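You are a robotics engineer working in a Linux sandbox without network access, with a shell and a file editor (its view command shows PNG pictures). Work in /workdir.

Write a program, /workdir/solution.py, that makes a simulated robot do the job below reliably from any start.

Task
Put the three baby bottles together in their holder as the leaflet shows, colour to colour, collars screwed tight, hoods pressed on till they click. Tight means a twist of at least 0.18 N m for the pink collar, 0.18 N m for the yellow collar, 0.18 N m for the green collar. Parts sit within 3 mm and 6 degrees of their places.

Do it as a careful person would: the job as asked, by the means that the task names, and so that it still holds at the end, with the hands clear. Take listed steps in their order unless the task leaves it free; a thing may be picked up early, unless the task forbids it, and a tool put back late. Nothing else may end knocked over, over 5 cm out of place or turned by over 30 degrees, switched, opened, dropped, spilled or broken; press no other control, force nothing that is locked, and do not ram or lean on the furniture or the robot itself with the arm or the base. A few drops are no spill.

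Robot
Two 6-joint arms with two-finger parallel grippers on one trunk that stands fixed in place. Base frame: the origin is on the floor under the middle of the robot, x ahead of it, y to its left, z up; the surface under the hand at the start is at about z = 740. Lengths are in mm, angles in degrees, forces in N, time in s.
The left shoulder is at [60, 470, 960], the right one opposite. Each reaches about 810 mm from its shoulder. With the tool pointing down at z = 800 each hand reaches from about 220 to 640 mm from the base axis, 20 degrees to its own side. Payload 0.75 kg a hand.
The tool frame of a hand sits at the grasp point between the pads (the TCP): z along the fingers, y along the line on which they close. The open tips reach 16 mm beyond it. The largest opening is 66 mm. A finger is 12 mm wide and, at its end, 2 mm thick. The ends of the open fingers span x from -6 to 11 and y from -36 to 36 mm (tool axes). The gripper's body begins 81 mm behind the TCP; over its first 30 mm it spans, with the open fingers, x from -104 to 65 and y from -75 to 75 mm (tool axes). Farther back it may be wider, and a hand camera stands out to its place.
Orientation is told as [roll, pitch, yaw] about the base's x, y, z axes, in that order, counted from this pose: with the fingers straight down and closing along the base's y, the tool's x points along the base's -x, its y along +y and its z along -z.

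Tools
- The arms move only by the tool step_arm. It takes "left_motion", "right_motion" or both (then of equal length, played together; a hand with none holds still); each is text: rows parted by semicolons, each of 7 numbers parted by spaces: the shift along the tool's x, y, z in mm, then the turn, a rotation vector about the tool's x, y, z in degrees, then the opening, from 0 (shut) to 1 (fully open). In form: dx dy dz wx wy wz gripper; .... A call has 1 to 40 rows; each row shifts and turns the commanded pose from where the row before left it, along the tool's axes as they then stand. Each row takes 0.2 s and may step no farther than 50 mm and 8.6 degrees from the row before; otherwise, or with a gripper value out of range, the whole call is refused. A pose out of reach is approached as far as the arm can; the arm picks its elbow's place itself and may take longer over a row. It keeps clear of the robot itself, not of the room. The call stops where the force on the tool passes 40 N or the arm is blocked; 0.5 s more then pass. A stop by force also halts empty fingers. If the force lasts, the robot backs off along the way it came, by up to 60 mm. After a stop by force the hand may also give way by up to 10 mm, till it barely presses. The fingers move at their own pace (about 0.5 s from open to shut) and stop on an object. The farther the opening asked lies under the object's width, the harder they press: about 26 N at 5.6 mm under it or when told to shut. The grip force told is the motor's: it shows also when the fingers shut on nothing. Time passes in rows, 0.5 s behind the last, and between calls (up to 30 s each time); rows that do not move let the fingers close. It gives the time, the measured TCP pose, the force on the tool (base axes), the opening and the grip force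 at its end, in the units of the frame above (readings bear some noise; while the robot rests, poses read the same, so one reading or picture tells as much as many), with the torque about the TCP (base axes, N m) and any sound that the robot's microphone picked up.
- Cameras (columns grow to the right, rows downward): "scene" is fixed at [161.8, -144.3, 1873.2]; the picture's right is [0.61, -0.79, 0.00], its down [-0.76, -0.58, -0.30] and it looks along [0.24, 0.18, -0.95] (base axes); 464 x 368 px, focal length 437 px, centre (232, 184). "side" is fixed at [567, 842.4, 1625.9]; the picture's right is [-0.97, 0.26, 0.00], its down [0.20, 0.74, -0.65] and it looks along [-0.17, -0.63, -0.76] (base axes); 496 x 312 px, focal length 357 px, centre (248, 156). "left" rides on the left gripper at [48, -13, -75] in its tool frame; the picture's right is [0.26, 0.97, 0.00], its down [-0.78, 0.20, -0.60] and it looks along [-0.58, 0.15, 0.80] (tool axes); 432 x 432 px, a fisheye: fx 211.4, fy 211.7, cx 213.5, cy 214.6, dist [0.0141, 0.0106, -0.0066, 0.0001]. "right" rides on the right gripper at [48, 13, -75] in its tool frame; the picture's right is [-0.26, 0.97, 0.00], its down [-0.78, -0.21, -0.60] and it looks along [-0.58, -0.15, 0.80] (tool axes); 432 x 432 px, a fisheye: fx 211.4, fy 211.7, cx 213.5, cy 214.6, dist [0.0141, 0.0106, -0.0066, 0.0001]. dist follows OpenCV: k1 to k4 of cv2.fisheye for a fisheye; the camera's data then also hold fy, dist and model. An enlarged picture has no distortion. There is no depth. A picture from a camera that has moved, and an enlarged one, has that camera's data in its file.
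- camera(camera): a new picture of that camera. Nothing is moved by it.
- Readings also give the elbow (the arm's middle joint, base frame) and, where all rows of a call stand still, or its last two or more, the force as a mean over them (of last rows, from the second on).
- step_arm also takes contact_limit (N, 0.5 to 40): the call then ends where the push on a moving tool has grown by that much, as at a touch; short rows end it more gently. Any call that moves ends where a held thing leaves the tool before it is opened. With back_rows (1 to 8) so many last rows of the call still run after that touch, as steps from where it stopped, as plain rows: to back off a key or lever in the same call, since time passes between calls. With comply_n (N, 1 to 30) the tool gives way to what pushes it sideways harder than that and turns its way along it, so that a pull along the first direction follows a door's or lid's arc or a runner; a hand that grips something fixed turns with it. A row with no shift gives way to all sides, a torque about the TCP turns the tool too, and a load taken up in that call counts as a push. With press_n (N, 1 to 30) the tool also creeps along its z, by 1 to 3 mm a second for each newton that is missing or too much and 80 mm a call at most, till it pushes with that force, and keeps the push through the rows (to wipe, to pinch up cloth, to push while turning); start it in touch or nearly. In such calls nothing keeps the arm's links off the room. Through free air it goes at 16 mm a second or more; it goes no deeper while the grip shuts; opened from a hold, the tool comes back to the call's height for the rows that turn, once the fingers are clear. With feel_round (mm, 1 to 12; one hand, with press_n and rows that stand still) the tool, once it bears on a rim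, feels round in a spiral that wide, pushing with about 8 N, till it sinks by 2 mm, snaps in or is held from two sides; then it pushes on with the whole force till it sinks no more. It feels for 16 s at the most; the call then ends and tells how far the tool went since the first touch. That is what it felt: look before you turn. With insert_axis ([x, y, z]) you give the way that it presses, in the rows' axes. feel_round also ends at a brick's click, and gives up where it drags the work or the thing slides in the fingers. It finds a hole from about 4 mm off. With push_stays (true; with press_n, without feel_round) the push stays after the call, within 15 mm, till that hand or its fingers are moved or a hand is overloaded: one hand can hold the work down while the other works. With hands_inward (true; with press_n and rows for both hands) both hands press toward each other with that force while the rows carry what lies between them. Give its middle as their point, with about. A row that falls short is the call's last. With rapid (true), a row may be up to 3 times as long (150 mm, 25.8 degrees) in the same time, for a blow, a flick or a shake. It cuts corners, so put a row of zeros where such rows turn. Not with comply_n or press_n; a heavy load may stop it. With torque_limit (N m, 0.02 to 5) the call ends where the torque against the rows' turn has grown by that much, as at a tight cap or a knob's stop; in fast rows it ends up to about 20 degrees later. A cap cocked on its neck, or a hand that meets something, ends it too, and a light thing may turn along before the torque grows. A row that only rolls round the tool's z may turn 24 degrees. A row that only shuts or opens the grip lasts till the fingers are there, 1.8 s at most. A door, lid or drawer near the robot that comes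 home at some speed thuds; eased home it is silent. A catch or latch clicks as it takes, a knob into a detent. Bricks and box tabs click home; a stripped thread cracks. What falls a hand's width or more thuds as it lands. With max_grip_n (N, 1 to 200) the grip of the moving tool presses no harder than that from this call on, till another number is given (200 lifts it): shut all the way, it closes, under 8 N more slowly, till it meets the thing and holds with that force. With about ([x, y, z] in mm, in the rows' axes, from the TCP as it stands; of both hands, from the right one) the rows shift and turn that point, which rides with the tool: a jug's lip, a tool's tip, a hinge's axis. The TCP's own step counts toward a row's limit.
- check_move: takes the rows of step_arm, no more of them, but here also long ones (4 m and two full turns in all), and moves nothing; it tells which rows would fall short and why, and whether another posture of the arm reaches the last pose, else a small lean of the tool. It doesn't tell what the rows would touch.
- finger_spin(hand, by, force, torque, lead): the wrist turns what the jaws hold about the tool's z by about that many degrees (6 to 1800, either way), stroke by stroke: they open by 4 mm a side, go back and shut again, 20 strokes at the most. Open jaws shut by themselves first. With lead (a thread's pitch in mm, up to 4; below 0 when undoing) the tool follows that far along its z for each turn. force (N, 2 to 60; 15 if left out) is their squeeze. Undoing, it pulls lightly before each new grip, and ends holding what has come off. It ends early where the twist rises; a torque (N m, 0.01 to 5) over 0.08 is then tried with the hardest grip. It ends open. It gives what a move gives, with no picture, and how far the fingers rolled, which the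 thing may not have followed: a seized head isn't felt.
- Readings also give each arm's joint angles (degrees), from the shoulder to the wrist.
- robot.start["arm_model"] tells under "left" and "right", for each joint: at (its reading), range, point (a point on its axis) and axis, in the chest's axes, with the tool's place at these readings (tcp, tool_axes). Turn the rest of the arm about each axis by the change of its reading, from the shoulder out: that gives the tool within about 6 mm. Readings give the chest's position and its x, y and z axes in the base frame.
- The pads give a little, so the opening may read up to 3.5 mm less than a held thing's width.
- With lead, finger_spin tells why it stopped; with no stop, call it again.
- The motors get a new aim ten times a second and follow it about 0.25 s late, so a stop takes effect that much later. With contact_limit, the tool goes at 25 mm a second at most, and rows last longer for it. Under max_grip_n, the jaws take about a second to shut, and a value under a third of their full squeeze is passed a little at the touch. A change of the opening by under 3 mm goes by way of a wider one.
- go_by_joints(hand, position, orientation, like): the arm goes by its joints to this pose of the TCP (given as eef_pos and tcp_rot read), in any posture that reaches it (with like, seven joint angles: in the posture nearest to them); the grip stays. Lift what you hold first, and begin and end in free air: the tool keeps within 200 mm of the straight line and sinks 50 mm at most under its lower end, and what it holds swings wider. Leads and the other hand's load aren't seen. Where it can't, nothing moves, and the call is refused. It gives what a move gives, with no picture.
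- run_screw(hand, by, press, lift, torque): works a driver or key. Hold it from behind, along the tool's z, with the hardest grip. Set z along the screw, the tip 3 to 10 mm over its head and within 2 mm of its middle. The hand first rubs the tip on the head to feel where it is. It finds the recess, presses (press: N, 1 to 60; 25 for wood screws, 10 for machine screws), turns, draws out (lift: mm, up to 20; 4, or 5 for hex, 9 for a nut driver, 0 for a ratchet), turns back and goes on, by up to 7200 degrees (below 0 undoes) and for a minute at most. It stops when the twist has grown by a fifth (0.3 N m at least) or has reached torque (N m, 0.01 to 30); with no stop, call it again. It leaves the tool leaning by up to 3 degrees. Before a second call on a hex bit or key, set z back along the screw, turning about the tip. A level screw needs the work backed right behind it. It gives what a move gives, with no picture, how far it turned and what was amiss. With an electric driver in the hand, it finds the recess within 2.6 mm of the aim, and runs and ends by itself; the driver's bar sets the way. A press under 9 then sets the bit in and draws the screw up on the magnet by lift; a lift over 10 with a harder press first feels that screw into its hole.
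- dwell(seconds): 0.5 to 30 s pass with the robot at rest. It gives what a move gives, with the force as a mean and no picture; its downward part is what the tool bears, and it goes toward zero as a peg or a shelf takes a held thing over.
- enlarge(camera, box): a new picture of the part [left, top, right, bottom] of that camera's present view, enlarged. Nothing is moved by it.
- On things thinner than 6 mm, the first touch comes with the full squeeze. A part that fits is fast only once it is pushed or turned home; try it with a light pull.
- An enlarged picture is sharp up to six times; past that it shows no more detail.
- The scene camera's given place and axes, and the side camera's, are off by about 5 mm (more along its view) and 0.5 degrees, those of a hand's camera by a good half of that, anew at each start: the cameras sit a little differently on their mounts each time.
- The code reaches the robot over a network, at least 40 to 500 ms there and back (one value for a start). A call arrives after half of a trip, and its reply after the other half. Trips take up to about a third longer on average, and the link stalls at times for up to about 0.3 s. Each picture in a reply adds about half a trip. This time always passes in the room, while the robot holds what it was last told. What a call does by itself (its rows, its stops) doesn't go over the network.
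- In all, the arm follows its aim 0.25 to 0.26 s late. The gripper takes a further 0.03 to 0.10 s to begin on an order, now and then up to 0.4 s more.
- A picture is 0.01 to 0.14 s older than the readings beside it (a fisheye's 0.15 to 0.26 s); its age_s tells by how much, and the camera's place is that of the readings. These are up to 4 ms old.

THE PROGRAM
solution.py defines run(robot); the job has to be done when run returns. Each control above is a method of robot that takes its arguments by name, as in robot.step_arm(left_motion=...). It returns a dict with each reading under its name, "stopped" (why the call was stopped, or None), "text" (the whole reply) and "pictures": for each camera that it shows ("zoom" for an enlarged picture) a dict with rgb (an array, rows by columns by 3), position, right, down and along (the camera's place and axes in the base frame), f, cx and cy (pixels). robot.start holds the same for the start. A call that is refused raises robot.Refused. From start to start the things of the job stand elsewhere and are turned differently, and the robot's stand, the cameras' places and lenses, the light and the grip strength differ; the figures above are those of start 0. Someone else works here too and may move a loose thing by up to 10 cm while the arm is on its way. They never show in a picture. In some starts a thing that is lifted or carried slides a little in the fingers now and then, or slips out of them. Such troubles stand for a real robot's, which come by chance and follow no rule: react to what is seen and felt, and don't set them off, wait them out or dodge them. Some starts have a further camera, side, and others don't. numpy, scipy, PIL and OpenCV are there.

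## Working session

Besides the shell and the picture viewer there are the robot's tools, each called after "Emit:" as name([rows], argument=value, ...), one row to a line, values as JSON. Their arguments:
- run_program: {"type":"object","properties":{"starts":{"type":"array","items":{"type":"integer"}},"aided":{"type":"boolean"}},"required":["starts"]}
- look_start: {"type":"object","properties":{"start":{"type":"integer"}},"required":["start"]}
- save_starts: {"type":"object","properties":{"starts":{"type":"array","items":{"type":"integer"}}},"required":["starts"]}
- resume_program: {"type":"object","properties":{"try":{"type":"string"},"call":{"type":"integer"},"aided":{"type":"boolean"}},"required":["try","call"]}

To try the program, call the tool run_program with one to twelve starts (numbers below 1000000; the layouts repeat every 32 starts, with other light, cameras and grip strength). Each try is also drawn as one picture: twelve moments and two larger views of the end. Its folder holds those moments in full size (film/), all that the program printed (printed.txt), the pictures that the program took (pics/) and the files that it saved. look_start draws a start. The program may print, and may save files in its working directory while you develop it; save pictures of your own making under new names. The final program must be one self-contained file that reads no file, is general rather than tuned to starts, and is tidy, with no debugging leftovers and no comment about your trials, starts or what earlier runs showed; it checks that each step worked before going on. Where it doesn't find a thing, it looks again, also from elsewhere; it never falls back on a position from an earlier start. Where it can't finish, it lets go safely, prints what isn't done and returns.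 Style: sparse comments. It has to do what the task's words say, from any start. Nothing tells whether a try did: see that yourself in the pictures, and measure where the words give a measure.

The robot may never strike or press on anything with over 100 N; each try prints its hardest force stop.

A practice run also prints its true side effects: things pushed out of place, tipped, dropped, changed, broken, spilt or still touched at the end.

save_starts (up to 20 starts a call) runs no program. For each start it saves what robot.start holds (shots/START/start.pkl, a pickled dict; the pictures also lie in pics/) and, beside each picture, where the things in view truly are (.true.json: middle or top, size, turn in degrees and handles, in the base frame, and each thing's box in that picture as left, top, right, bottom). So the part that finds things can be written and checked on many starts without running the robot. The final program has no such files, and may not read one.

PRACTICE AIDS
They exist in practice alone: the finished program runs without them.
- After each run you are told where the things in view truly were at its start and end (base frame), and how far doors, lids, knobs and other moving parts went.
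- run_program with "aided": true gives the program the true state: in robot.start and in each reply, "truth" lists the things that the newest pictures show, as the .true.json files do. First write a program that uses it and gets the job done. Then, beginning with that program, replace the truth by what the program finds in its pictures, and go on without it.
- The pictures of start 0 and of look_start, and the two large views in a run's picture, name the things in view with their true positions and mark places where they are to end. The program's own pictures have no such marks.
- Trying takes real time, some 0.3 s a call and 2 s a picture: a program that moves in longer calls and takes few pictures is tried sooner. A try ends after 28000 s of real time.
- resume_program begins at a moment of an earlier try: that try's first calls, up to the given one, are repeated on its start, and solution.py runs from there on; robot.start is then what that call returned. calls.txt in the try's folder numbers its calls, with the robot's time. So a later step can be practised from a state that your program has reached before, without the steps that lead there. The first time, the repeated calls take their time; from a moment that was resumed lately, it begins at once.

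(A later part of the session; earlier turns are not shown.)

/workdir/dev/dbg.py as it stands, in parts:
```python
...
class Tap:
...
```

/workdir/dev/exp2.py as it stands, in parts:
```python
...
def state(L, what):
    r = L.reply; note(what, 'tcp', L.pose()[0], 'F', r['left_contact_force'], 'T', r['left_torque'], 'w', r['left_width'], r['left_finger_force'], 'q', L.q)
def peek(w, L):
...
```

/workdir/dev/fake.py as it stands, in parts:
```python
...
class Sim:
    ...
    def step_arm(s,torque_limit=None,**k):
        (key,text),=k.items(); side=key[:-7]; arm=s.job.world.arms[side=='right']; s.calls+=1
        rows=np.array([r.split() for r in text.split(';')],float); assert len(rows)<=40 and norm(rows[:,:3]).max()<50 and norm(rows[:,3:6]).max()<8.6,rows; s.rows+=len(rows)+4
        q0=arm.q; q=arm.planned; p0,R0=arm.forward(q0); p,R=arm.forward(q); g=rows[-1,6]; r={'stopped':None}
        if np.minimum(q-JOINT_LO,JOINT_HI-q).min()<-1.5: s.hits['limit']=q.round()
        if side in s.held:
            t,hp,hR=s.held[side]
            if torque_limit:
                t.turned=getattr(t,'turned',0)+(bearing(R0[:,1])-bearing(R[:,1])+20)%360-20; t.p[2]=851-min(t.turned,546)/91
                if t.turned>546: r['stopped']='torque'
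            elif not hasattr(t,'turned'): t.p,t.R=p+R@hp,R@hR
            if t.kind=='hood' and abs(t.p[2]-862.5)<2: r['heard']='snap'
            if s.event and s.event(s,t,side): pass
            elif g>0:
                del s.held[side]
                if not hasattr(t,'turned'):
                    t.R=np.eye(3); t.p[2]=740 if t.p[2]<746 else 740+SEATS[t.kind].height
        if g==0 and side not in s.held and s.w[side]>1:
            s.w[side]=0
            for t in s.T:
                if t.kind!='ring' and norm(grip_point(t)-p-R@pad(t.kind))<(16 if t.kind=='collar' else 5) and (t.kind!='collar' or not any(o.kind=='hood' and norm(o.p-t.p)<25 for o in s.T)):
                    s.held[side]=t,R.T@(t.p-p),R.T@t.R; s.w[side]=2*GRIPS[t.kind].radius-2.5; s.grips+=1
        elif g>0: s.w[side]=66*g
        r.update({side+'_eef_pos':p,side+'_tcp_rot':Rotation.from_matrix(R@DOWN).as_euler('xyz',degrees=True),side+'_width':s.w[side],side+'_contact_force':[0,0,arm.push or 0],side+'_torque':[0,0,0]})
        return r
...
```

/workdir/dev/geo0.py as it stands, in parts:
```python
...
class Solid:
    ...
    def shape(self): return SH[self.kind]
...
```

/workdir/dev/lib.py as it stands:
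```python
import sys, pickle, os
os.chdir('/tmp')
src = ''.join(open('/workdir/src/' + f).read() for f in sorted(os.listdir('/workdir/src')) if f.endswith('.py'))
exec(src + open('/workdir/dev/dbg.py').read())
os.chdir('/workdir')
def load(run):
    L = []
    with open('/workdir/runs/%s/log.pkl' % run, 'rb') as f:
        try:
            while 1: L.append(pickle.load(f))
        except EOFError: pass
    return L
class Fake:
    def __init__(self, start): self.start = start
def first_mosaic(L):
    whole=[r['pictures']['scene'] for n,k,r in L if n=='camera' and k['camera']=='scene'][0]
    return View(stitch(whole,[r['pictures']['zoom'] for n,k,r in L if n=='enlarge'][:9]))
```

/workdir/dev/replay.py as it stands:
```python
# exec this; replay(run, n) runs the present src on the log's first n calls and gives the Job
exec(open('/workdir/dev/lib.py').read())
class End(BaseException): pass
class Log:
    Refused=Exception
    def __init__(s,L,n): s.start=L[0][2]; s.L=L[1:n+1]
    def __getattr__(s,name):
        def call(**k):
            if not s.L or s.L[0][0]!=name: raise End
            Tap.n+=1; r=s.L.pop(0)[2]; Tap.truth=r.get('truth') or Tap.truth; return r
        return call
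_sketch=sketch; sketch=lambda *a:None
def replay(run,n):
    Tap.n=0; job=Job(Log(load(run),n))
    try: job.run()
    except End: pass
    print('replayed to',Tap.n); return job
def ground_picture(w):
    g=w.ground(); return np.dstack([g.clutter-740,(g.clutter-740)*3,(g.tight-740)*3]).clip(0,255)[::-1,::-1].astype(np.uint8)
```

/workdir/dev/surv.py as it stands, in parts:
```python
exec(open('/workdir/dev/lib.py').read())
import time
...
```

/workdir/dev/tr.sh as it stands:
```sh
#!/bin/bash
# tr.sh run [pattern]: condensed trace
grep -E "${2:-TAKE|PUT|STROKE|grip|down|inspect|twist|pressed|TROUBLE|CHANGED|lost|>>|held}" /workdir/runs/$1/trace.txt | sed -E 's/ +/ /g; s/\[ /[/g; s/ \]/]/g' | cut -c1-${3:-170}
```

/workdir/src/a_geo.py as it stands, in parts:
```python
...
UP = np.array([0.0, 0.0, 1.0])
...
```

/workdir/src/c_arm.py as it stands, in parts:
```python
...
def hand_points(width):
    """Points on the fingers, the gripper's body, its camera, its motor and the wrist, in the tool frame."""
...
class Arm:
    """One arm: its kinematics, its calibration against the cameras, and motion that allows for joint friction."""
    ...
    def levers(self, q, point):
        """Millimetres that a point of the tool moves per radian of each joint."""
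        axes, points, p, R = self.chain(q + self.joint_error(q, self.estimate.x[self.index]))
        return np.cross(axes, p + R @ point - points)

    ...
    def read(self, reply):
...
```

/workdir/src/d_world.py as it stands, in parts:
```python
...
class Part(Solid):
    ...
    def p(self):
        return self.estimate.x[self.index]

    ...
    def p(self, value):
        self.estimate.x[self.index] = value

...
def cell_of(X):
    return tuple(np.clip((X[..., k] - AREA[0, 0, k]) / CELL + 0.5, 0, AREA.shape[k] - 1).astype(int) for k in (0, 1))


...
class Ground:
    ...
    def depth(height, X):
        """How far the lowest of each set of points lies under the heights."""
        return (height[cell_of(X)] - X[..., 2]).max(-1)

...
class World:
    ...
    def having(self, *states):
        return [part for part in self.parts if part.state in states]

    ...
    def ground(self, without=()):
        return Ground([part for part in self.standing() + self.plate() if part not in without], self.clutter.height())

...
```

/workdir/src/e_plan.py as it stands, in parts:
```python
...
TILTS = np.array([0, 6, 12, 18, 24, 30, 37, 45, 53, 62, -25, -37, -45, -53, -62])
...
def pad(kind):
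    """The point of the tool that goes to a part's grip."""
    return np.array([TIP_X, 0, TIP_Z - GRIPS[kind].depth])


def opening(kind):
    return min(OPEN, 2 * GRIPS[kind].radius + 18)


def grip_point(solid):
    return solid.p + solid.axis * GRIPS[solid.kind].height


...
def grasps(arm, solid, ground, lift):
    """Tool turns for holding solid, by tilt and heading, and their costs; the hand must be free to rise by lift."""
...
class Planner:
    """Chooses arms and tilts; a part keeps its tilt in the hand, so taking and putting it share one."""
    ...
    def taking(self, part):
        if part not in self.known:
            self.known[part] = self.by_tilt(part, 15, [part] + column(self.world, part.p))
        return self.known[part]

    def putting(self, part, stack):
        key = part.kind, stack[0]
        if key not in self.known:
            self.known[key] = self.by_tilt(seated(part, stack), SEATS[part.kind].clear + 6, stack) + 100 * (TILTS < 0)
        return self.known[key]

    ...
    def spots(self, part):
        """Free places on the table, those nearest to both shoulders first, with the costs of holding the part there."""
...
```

View /tmp/m.png

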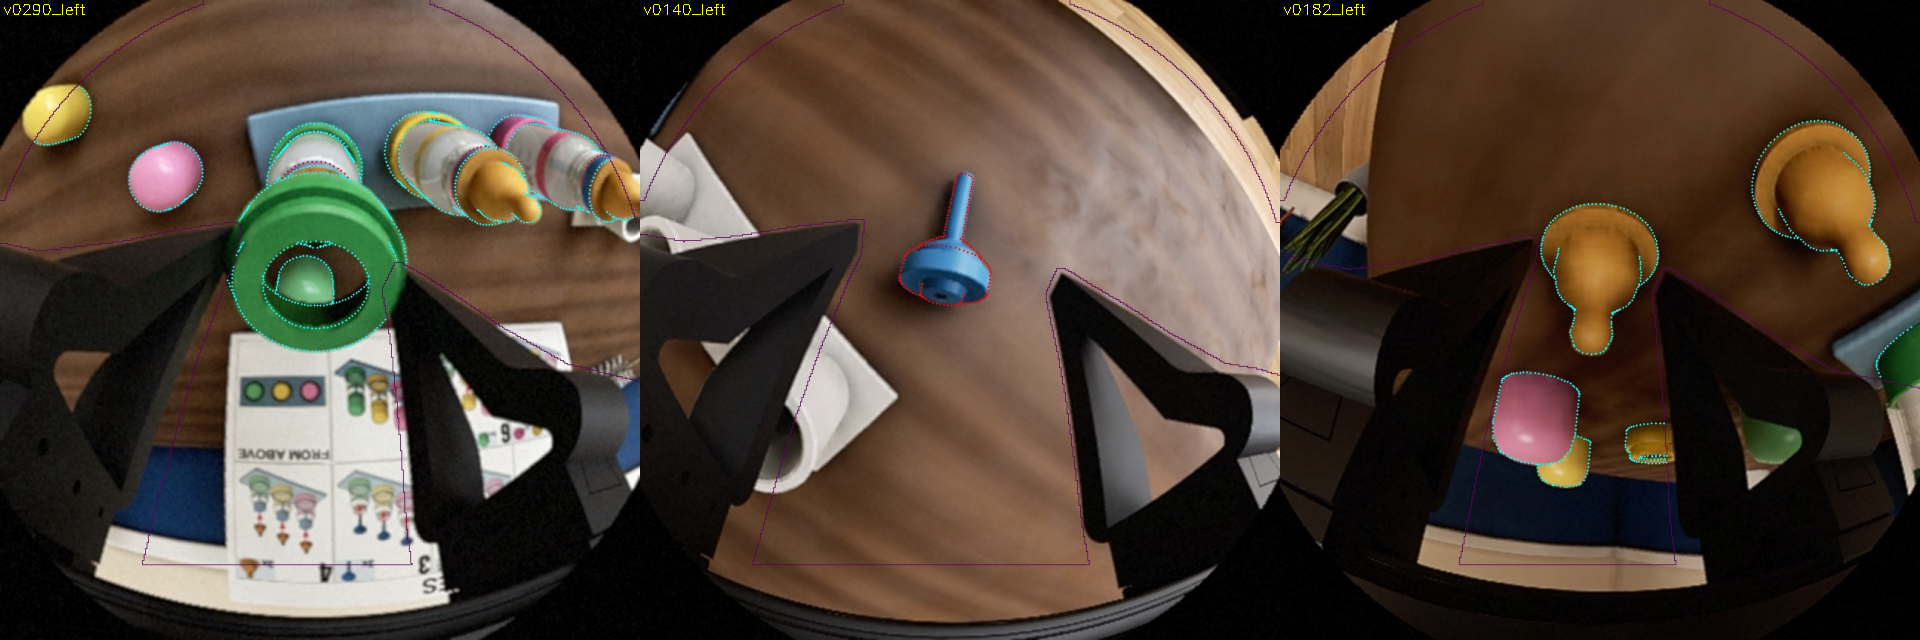

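```bash
cd /workdir; cat > /tmp/a.py <<'E'
exec(open('/workdir/dev/lib.py').read())
L=load('024_start8')
print([k for k in L[182][2].keys()])
for i in range(179,184):
    n,k,r=L[i]; print(i,n,r.get('t'),r.get('left_eef_pos'),r.get('left_contact_force'),r.get('left_width'),len(k.get('left_motion','').split(';')), r.get('left_joint angles'))
print(L[181][1]['left_motion'].replace(';','\n')[-260:])
for run in ('024_start0','024_start3','024_start8'):
    L=load(run); cam=[];cl=[];op=[]
    for (n0,k0,r0),(n,k,r) in zip(L[1:],L[2:]):
        for s in('left','right'):
            if s+'_eef_pos' in r and s+'_eef_pos' in r0:
                d=np.subtract(r[s+'_eef_pos'],r0[s+'_eef_pos'])
                if n=='camera' and k['camera']==s: cam.append(d)
                m=k.get(s+'_motion','')
                if m.startswith('0.000 0.000 0.000 0.000 0.000 0.000') and ';' not in m: (cl if m.endswith(' 0.000') else op).append(d)
    for nm,x in(('cam',cam),('close',cl),('open',op)):
        x=np.array(x)
        if len(x): print(run,nm,len(x),x.mean(0),x.std(0),np.abs(x).max(0))
E
python3 /tmp/a.py
```

```text
['stopped', 'text', 'taken', 'truth', 'pictures']
179 step_arm 333.3 [341.2, -64.5, 809.4] [0.6, -1.1, 2.5] 66.0 9 [60.8, 50.9, 0.0, 58.7, 5.3, 55.8, -15.0]
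180 camera None None None None 1 None
181 step_arm 336.5 [342.3, -66.5, 757.8] [0.2, -0.6, 2.0] 45.0 10 [60.9, 56.3, 0.0, 58.6, 5.2, 50.2, -15.6]
182 camera None None None None 1 None
183 step_arm 338.6 [341.0, -66.7, 755.3] [-3.1, 3.7, 2.3] 34.8 1 [61.0, 56.5, 0.0, 58.8, 5.4, 49.9, -15.9]
19 8.549 -0.012 -0.000 -0.022 0.685
2.614 0.231 9.098 -0.013 -0.001 -0.022 0.685
2.457 0.215 8.549 -0.012 -0.000 -0.020 0.685
2.004 0.174 6.969 -0.010 -0.000 -0.015 0.685
1.308 0.113 4.549 -0.006 -0.000 -0.010 0.685
0.454 0.039 1.580 -0.002 -0.000 -0.003 0.685
024_start0 close 14 [-0.2  0.1 -0.1] [0.5 0.6 0.4] [0.9 1.6 0.7]
024_start0 open 28 [ 0.2 -0.1  0.2] [0.3 0.4 0.5] [1.2 1.  1.6]
024_start3 close 1 [1. 0. 0.] [0. 0. 0.] [1. 0. 0.]
024_start3 open 10 [ 0.2 -0.   0.2] [0.2 0.6 0.2] [0.7 1.3 0.6]
024_start8 close 1 [ 0.  -0.6 -0.7] [0. 0. 0.] [0.  0.6 0.7]
024_start8 open 7 [ 0.2 -0.1 -0.3] [0.1 0.2 0.5] [0.4 0.4 0.9]
```

```bash
cd /workdir; cat > /tmp/a.py <<'E'
exec(open('/workdir/dev/lib.py').read())
for run in ('024_start0','024_start3','024_start5','024_start8'):
    L=load(run); last={}; out=[]
    for i,(n,k,r) in enumerate(L):
        if n!='step_arm': continue
        (key,m),=[(a,b) for a,b in k.items() if a.endswith('motion')]; s=key[:-7]
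        rows=np.array([x.split() for x in m.split(';')],float)
        if len(rows)==1 and not rows[0,:6].any() and rows[0,6]==0 and s in last:
            r0,rows0=last[s]
            d=np.subtract(r[s+'_eef_pos'],r0[s+'_eef_pos']); dq=np.subtract(r[s+'_joint angles'],r0[s+'_joint angles'])
            out.append('%d w%d n%d d%s dq%s F%s'%(i,r[s+'_width'],len(rows0),d,dq[[0,1,3,4,5,6]],np.subtract(r[s+'_contact_force'],r0[s+'_contact_force']).round()))
        last[s]=r,rows
    print(run,*[o.replace('  ',' ').replace('[ ','[') for o in out][:14],sep='\n')
E
python3 /tmp/a.py
```

```text
024_start0
38 w37 n1 d[-0.6 -1.6 -0.6] dq[0.2 0.1 0. 0.2 0.2 0.1] F[-1. -1. 2.]
60 w37 n1 d[0.9 -0.7 0.6] dq[0. -0.1 0.1 0.1 -0.4 0.1] F[12. -6. 4.]
82 w37 n1 d[0.3 -0.2 0.3] dq[-0.1 0. -0.1 0.4 0. -0.3] F[2. -3. 0.]
104 w37 n6 d[-0.5 0.2 -0.8] dq[0.1 0.1 0. -0.3 0.  0.4] F[0. 1. 3.]
121 w37 n5 d[0.1 0.1 -0.3] dq[0.1 0.  0. -0.3 -0.1 0.3] F[2. -1. 4.]
142 w37 n1 d[-0.9 -0.3 -1.6] dq[0. -0.1 0.5 0. -0.5 0. ] F[-3. 1. 2.]
162 w25 n1 d[1.4 -0.3 1.6] dq[-0.1 -0.2 0.1 0.2 -0.3 0. ] F[-2. 0. 3.]
183 w26 n2 d[-0.5 1.  0.7] dq[0.1 -0.1 0.1 -0.1 0.  0. ] F[-2. -1. 4.]
207 w26 n1 d[-0.8 1. -0.6] dq[0.1 0.  0.  0.2 0.1 -0.1] F[5. 4. -1.]
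234 w53 n2 d[0.2 -0.8 0.2] dq[-0.2 -0.1 0.2 0.1 -0.1 -0.2] F[-3. -3. 4.]
250 w52 n11 d[0.4 -0.7 -0.8] dq[0.  0.  0.1 -0.2 -0.4 0.3] F[2. -6. 6.]
268 w51 n9 d[0.  0. -0.3] dq[-0.1 0.  0.1 0. -0.1 0. ] F[0. 1. 5.]
282 w51 n1 d[0.4 0.4 -0.1] dq[0.  0.  0. -0.3 -0.1 0.1] F[0. 0. 3.]
292 w44 n1 d[-0.4 0.4 -0.5] dq[0.  0.2 -0.1 -0.1 0.3 0. ] F[-2. -0. -2.]
024_start3
35 w37 n1 d[0.3 -1. -0.1] dq[0.  0.1 0.  0.4 0. -0.1] F[-1. -1. 3.]
65 w36 n1 d[1.8 0. 1.4] dq[0.1 -0.2 0. -0.2 -0.3 0.3] F[-1. 0. 3.]
100 w37 n1 d[-0.2 0.  0.1] dq[0.  0.  0.1 0.  0. -0.1] F[-0. 2. 1.]
125 w37 n1 d[-1.2 1.5 0.1] dq[0. -0.1 0. -0.5 0.3 0.8] F[-3. 0. 4.]
146 w37 n1 d[-2.4 -1.3 0. ] dq[0.  0.  0.  0.1 0.7 -0.2] F[-1. -0. 1.]
166 w37 n5 d[-0.1 -0.1 -3. ] dq[0.  0.2 0.1 0.1 -0.3 0. ] F[-7. -1. -0.]
196 w25 n2 d[1. 0. 0.] dq[-0.1 0.1 -0.2 0. -0.1 -0.1] F[6. 5. 0.]
212 w25 n10 d[0.1 0.3 -0.4] dq[0.  0.  0.  0. -0.1 0.2] F[0. -1. -1.]
230 w25 n1 d[-0.4 0.  0.3] dq[0.  0.  0.  0.2 0.1 -0.1] F[-1. 1. 5.]
253 w25 n1 d[1.1 -0.5 -0.3] dq[0.  0.2 -0.2 0. -0.1 0.2] F[-2. -0. 1.]
287 w52 n1 d[1.3 -1.6 0.8] dq[0. -0.1 0.  0. -0.6 -0.1] F[0. -2. 4.]
024_start5
34 w37 n1 d[-0.7 -0.4 -0.2] dq[-0.1 -0.1 0.2 0.3 0. -0.2] F[-0. -1. 3.]
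58 w38 n1 d[0. -0.1 -0.5] dq[-0.1 0.1 0.  0.1 0. -0.2] F[-0. 0. 3.]
85 w37 n1 d[0.1 -1.3 0.5] dq[0. -0.1 0.1 0.7 -0.3 -1.1] F[1. -1. 2.]
105 w37 n1 d[0.  0.3 -0.5] dq[-0.2 0.  0.  0.4 -0.1 -0.3] F[-1. -0. 1.]
124 w37 n1 d[-0.2 1.7 -1. ] dq[-0.2 0.3 0.1 -0.6 -0.2 0.3] F[1. 0. -4.]
024_start8
37 w36 n1 d[0.3 0.1 0.1] dq[0. -0.1 0.1 0. -0.1 -0.1] F[2. 0. 2.]
63 w37 n1 d[-0.1 -0.4 -0.5] dq[0.  0.  0.  0.2 0. -0.5] F[-1. -0. 2.]
85 w37 n1 d[-0.3 0.3 -0.4] dq[0.  0.  0.1 0.  0. -0.1] F[0. 0. 2.]
107 w37 n5 d[0.2 1.2 -0.6] dq[0.  0.1 0.1 -0.5 0.  0.6] F[-1. 2. 1.]
125 w37 n6 d[0.3 0.6 -0.7] dq[0.  0.2 0. -0.1 -0.2 0.1] F[2. 0. 3.]
142 w37 n5 d[-0.4 -0.1 -0.8] dq[-0.1 0.1 0. -0.1 -0.2 0. ] F[0. 1. 5.]
167 w25 n1 d[0. -0.6 -0.7] dq[-0.1 0.1 0.  0.  0.  0. ] F[-1. -0. 2.]
183 w34 n10 d[-1.3 -0.2 -2.5] dq[0.1 0.2 0.2 0.2 -0.3 -0.3] F[-3. 4. 0.]
```

```bash
cd /workdir; dev/tr.sh 024_start0 "TAKE|PUT|grip|held|down|settled|confirm" 140 | awk -F'[][]' '($2>=372 && $2<=412) || ($2>=458)' | sed -E 's/(hol|tea|bot|tub|col)\([^)]*\)//g'; ls runs/024_start0/v0{48,49,54,55}*
```

```text
[374] confirm 0.66 0.69 [0.2 -0.1 0.6] 0
[376] settled 1 [0.4 0.6 0.4] 0.2
[377] confirm 0.65 0.65 [0.1 -0. 0.1] 0
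[378] settled 1 [0. 0.8 0.9] 0.3
[379] grip 52.6 [-0.3 -0.5 -0.8] 
[380] PUT green collar [287.5 56.1 851.] tilt 6 way 72 cost 0.1
[382] held 0.68 0.67 [0. 0.8 0.1] [0.8 -0.1 0.] [0. 0.1 -0.1] [0.2 -0. 0.]
[383] settled 0 [0.5 -1.2 -0.4] 0.2
[384] held 0.65 0.65 [-0. -0. -0.1] [-0. 0.1 0.] [0. 0. -0.] [0. 0. -0.]
[389] settled 5 [-0.2 0.2 1.1] 0.4
[390] down [1.8 2.2 15.1] [1.6 4. 9.6] 
[393] settled 1 [0.1 -0.1 -0.1] 0.4
[394] held 0.69 0.68 [-0.1 -0.2 0.] [-0.9 0.4 -0.] [-0. -0.1 0.] [-0.1 0. -0.]
[399] settled 5 [-0.1 0.2 0.6] 0.2
[400] down [0.6 1.5 15.4] [-1.3 -0.8 10.5] 
[402] settled 0 [-1.2 0. -0.1] 0.4
[403] held 0.65 0.65 [0.1 0.1 -0.2] [0. -0. 0.] [0. 0. -0.] [-0. -0. 0.]
[403] settled 0 [0.3 0.2 0.1] 0.4
[404] down [0.8 2.2 15.5] [-3.6 -9.9 8.] 
[406] settled 0 [1.3 -0.6 -0.2] 0.4
[407] held 0.69 0.69 [-0.1 -0.1 0.] [-0.6 0.3 -0.] [-0. -0. 0.] [-0.1 0.1 -0.]
[409] settled 2 [-0.2 -0.3 -0.6] 1.0
[412] down [-0. -0.8 -0.4] [4.5 10.1 14.1] 
[461] confirm 1.00 1.00 [0.1 0. -0.2] 0
[465] settled 3 [-0.1 -0.8 -0.2] 0.3
[466] confirm 0.97 0.97 [0.1 0. -0.1] 0
[466] settled 0 [-0. -0.8 -0.1] 0.3
[467] grip 50.3 [1.4 -0.8 0.2] hoo(387 -266 740 y20 t0)
[468] PUT pink hood [290. -70. 740.] tilt 0 way 48 cost 0.0
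[470] held 0.95 0.93 [0.3 0.4 -0.3] [-0. -0.8 0.] [0. -0. 0.2] [-0.1 -0.4 0.]
[473] down [-0.9 0.5 -0.8] [0.1 0.4 8.4] 
[476] TAKE pink hood [288.5 -70.6 740.] 0 left tilt 12 way 312 cost 0.3
[480] confirm 1.00 1.00 [0.1 -0.1 -0.3] 0
[481] settled 0 [-0. -0.4 -0.7] 0.1
[482] confirm 0.98 0.98 [-0. 0. 0.] 0
[482] settled 0 [0. -0.4 -0.8] 0.1
[483] grip 51.1 [-0.5 -0.4 0.4] hoo(298 -64 740 y32 t0)
[484] PUT pink hood [276.3 232.8 862.5] tilt 12 way 252 cost 0.6
[486] held 0.65 0.65 [0.1 0.3 0.3] [0.4 0.1 0.] [-0. 0.1 -0.] [0.4 0.1 0.]
[487] settled 0 [0.6 -0.1 -0.3] 0.2
[488] held 0.61 0.54 [0. 0.1 0.1] [0.2 -0.1 -0.] [-0.8 1.6 0.1] [2.7 1.4 -0.]
[493] settled 5 [0.1 0.4 -0.2] 0.2
[494] down [0.2 -4.3 4.6] [-0.6 0. 14.1] 
[497] settled 1 [-0. -0.5 -1.] 0.7
[498] held 0.70 0.74 [0.5 1.7 1.] [3.5 -1.5 -0.] [0.2 0.8 0.3] [3.9 -0.6 0.]
[501] settled 3 [0.2 -0.1 0.2] 0.6
[503] down [0.4 0.8 -0.5] [3.8 -1.8 17.8] snap
[507] TAKE green hood [586.5 144.2 738.6] 0 left tilt 30 way 312 cost 1.8
[509] confirm 1.00 1.00 [-0.4 0.3 0.7] 0
[513] settled 3 [-0.2 -0.2 0.1] 0.7
[514] confirm 0.83 0.87 [-0.4 0.4 0.5] 0
[514] settled 0 [-0.2 -0.2 0.1] 0.7
[515] grip 50.3 [-0.3 0. 0.4] hoo(593 153 740 y-95 t0)
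[516] PUT green hood [287.7 56.2 862.5] tilt 30 way 276 cost 2.0
[518] held 0.92 0.92 [0. 1. 1.2] [-1.1 0.2 -0.] [-0. -0. 0.1] [-0.5 -0. -0.]
[519] settled 0 [-0.4 -0.7 0.9] 0.2
[520] held 0.78 0.79 [-0. -0. 0.1] [-0.6 -0. 0.] [0. -0.1 -0.] [-0.4 -0.1 0.]
[525] settled 5 [-0.2 -0.7 -0.6] 0.8
[527] down [-0.5 2.2 0.] [2.4 -3.6 20.1] snap
[531] TAKE yellow hood [695.4 -267. 738.6] 0 right tilt 30 way 24 cost 3.2
[535] confirm 0.93 0.94 [0.1 0. -0.1] 0
[540] settled 4 [0.1 0.1 0.2] 0.2
[541] confirm 0.84 0.93 [0.2 0.1 -0.4] 0
[541] settled 0 [0. 0.2 -0.] 0.2
[542] grip 51.5 [-0.4 -0.9 0.1] hoo(705 -257 740 y-161 t0)
[543] PUT yellow hood [282.3 144.5 862.5] tilt 30 way 72 cost 1.6
[545] held 0.58 0.58 [0.1 0.4 -0.4] [-0.5 0.4 -0.] [-0. -0. -0.] [-0.4 0.2 -0.]
[547] settled 1 [0.6 -0.4 0.9] 0.3
[548] held 0.42 0.43 [-0.1 -0.1 -0.] [-0.5 0.1 0.] [-0. -0.1 0.] [-0.4 0.1 0.]
[554] settled 6 [0.4 0. -1.9] 0.1
[556] down [-1.5 -5. -3.8] [0.8 0.7 19.] snap
runs/024_start0/v0480_left.jpg
runs/024_start0/v0482_left.jpg
runs/024_start0/v0486_left.jpg
runs/024_start0/v0488_left.jpg
runs/024_start0/v0498_left.jpg
runs/024_start0/v0541_right.jpg
runs/024_start0/v0545_right.jpg
runs/024_start0/v0548_right.jpgls: cannot access 'runs/024_start0/v055*': No such file or directory
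```

```bash
cd /workdir; cat > /tmp/a.py <<'E'
exec(open('/workdir/dev/replay.py').read())
REC=[]
_follow=Arm.follow; _grip=Arm.set_grip
def follow(s,path,push=None,rest=0,**o):
    d=dict(run=RUN,side=s.side,q0=s.q.copy(),s0=s.slack.copy(),p0=s.push,path=np.array(path),push=push,rest=rest,held=s.held and s.held.kind,pl0=s.planned.copy())
    st=_follow(s,path,push,rest,**o); d.update(q1=s.q.copy(),s1=s.slack.copy(),stop=st,n=Tap.n,J=np.radians(s.levers(s.q,UP*12))); REC.append(d); return st
Arm.follow=follow
for RUN in sys.argv[1:]:
    try: replay(RUN,9999)
    except Trouble as e: print(e)
pickle.dump(REC,open('/tmp/rec_%s.pkl'%sys.argv[1],'wb'))
E
export OMP_NUM_THREADS=1 OPENBLAS_NUM_THREADS=1; (python3 /tmp/a.py 024_start0 024_start5 & python3 /tmp/a.py 024_start3 024_start8; wait)
cat > /tmp/b.py <<'E'
import pickle,numpy as np
np.set_printoptions(precision=2,suppress=True,linewidth=200)
R=pickle.load(open('/tmp/rec_024_start0.pkl','rb'))+pickle.load(open('/tmp/rec_024_start3.pkl','rb'))
prev={}
rows=[]
for d in R:
    k=d['run'],d['side']; p=prev.get(k); prev[k]=d
    if d['stop'] or d['push'] is not None or d['p0'] is not None or p is None or p['push'] is not None or p['stop']: continue
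    d['e']=d['q1']-d['path'][-1]; d['pe']=d['q0']-p['path'][-1]; d['step']=d['path'][-1]-d['q0']; rows.append(d)
for j in range(6):
    for name,lo,hi in(('still',0,0.02),('small',0.02,0.5),('mid',0.5,6),('big',6,999)):
        S=[d for d in rows if lo<=abs(d['step'][j])<hi]
        if len(S)<8: continue
        e=np.array([d['e'][j] for d in S]); X=np.array([[d['pe'][j],d['s1'][j],d['s0'][j],d['step'][j] if hi<7 else 0] for d in S])
        c=np.linalg.lstsq(X,e,rcond=None)[0]
        print(j,name,len(S),'mean %.2f sd %.2f -> %.2f'%(e.mean(),e.std(),(e-X@c).std()),c)
E
python3 /tmp/b.py
```

```text
Trying again: the teat isn't where it was.
the teat isn't where it was
Trying again: the grip on the teat is wrong.
the grip on the teat is wrong
replayed to 561
Trying again: the left arm was stopped: stopped in row 5 (left hand): the force on the tool passed its limit at 45 N (the readings are from after the stop); the commanded pose is now the measured one.
the left arm was stopped: stopped in row 5 (left hand): the force on the tool passed its limit at 45 N (the readings are from after the stop); the commanded pose is now the measured one
0 still 115 mean 0.00 sd 0.08 -> 0.07 [-0.31  0.07 -0.03 -0.14]
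0 small 264 mean 0.00 sd 0.09 -> 0.09 [-0.29  0.    0.01 -0.1 ]
0 mid 15 mean -0.01 sd 0.19 -> 0.12 [-0.46 -0.16 -0.06  0.03]
0 big 120 mean 0.04 sd 0.27 -> 0.26 [0.03 0.05 0.06 0.  ]
1 still 36 mean 0.01 sd 0.13 -> 0.10 [-0.26  0.04  0.04 16.12]
1 small 231 mean 0.02 sd 0.15 -> 0.14 [-0.23  0.01  0.03 -0.16]
1 mid 123 mean 0.00 sd 0.20 -> 0.17 [-0.24 -0.12  0.05  0.01]
1 big 124 mean -0.05 sd 0.35 -> 0.35 [-0.09  0.02  0.04  0.  ]
2 still 217 mean 0.02 sd 0.22 -> 0.20 [-0.13  0.05  0.05 -5.8 ]
2 small 49 mean -0.09 sd 0.30 -> 0.26 [-0.31  0.14 -0.05 -0.45]
2 mid 122 mean -0.04 sd 0.51 -> 0.44 [-0.24  0.2  -0.05 -0.05]
2 big 126 mean 0.09 sd 0.43 -> 0.38 [-0.16  0.23  0.1   0.  ]
3 still 176 mean -0.01 sd 0.20 -> 0.18 [-0.35  0.16 -0.09  5.86]
3 small 227 mean -0.01 sd 0.24 -> 0.20 [-0.13  0.12 -0.03 -0.08]
3 mid 92 mean 0.01 sd 0.31 -> 0.27 [ 0.01  0.17 -0.09 -0.05]
3 big 19 mean -0.02 sd 0.26 -> 0.22 [-0.08  0.42 -0.43  0.  ]
4 still 33 mean -0.10 sd 0.26 -> 0.21 [  -0.42    0.09    0.09 -206.32]
4 small 207 mean 0.02 sd 0.28 -> 0.26 [-0.42  0.06 -0.   -0.21]
4 mid 134 mean 0.06 sd 0.34 -> 0.28 [-0.43  0.01  0.    0.01]
4 big 140 mean -0.09 sd 0.38 -> 0.34 [-0.32  0.1  -0.06  0.  ]
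5 still 237 mean 0.01 sd 0.22 -> 0.21 [-0.29  0.02  0.02  6.55]
5 small 115 mean 0.02 sd 0.29 -> 0.26 [-0.31  0.09 -0.03 -0.09]
5 mid 87 mean 0.05 sd 0.68 -> 0.65 [-0.37  0.1  -0.01 -0.  ]
5 big 75 mean 0.06 sd 0.33 -> 0.32 [-0.19 -0.01 -0.02  0.  ]
```

```bash
cd /workdir; cat > /tmp/a.py <<'E'
exec(open('/workdir/dev/replay.py').read())
job=replay('024_start5',138); w=job.world
v=[p for p in w.having('loose') if p.kind=='vent'][0]; st=[s for s in w.stacks if len(s)==2][0]
P=Planner(w); print(TILTS); print(P.taking(v)); print(P.putting(v,st)); print(v.p,v.axis,st[0].p)
for k,(s,c) in enumerate(P.spots(v)):
    if k<2: print(s.p,c[0])
g=w.ground([v]); im=ground_picture(w)
R,c=grasps(w.arms[0],v,g,15); t=6; way=c[t].argmin(); X=grip_point(v)-R[t,way]@pad('vent')+hand_points(opening('vent'))@R[t,way].T
print(X[np.argsort(X[:,2]-g.clutter[cell_of(X)])[:5]], [g.depth(h,X) for h in (g.clutter,g.near_clutter)])
i,j=cell_of(X); im=np.ascontiguousarray(im); im[im.shape[0]-1-i,im.shape[1]-1-j]=np.c_[np.full(len(X),255),X[:,2]*0,255-(X[:,2]-740)].clip(0,255)
L=load('024_start5'); print([t for t in L[0][2]['truth'] if 'rack' in t['name'] or 'stand' in t['name']])
f=cv2.imread('/workdir/runs/024_start5/film/11_234s.png'); im=cv2.resize(im[20:220,40:300],None,fx=3,fy=3,interpolation=cv2.INTER_NEAREST)
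f=cv2.resize(f,None,fx=600/f.shape[0],fy=600/f.shape[0]); cv2.imwrite('/tmp/m.png',np.hstack([im,f]))
E
export OMP_NUM_THREADS=1 OPENBLAS_NUM_THREADS=1; python3 /tmp/a.py
```

```text
replayed to 138
[  0   6  12  18  24  30  37  45  53  62 -25 -37 -45 -53 -62]
[[112.6 111.  109.6 108.4  21.6  18.9  17.3  16.4  15.7  15.2  23.1  21.3  20.3  19.3  18.3]
 [113.8 112.  110.4 109.  107.8 106.7 105.6 104.6 103.9 103.3 109.7 107.8 106.8 106.1 105.6]]
[[103.  103.1 103.3   1.1   1.    1.6   2.6   4.5   6.8   9.4 103.4 104.8 106.2 108.2 110.6]
 [103.  103.1 103.3 103.6 104.  104.6   2.4   4.1   6.4   9.2 205.6 105.1 106.2 108.1 110.7]]
[410.  471.4 742.9] [0.9 0.4 0.3] [521.4  48.4 739.8]
[365.   5. 740.] [ 0.   0.1  0.3  0.6  1.   2.   3.3  5.2  7.1  9.5  3.2  4.8  6.4  8.1 10.5]
[365. -20. 740.] [ 0.8  0.1  0.3  0.6  1.   1.9  3.3  4.9  6.7  9.8  3.2  4.9  6.4  8.4 10.8]
[[516.5 468.8 786.3]
 [524.3 468.1 792.5]
 [518.3 493.1 797.7]
 [531.8 465.7 797.7]
 [511.2 471.  851. ]] [np.float64(53.73643002118661), np.float64(114.73456065723269)]
[]
```

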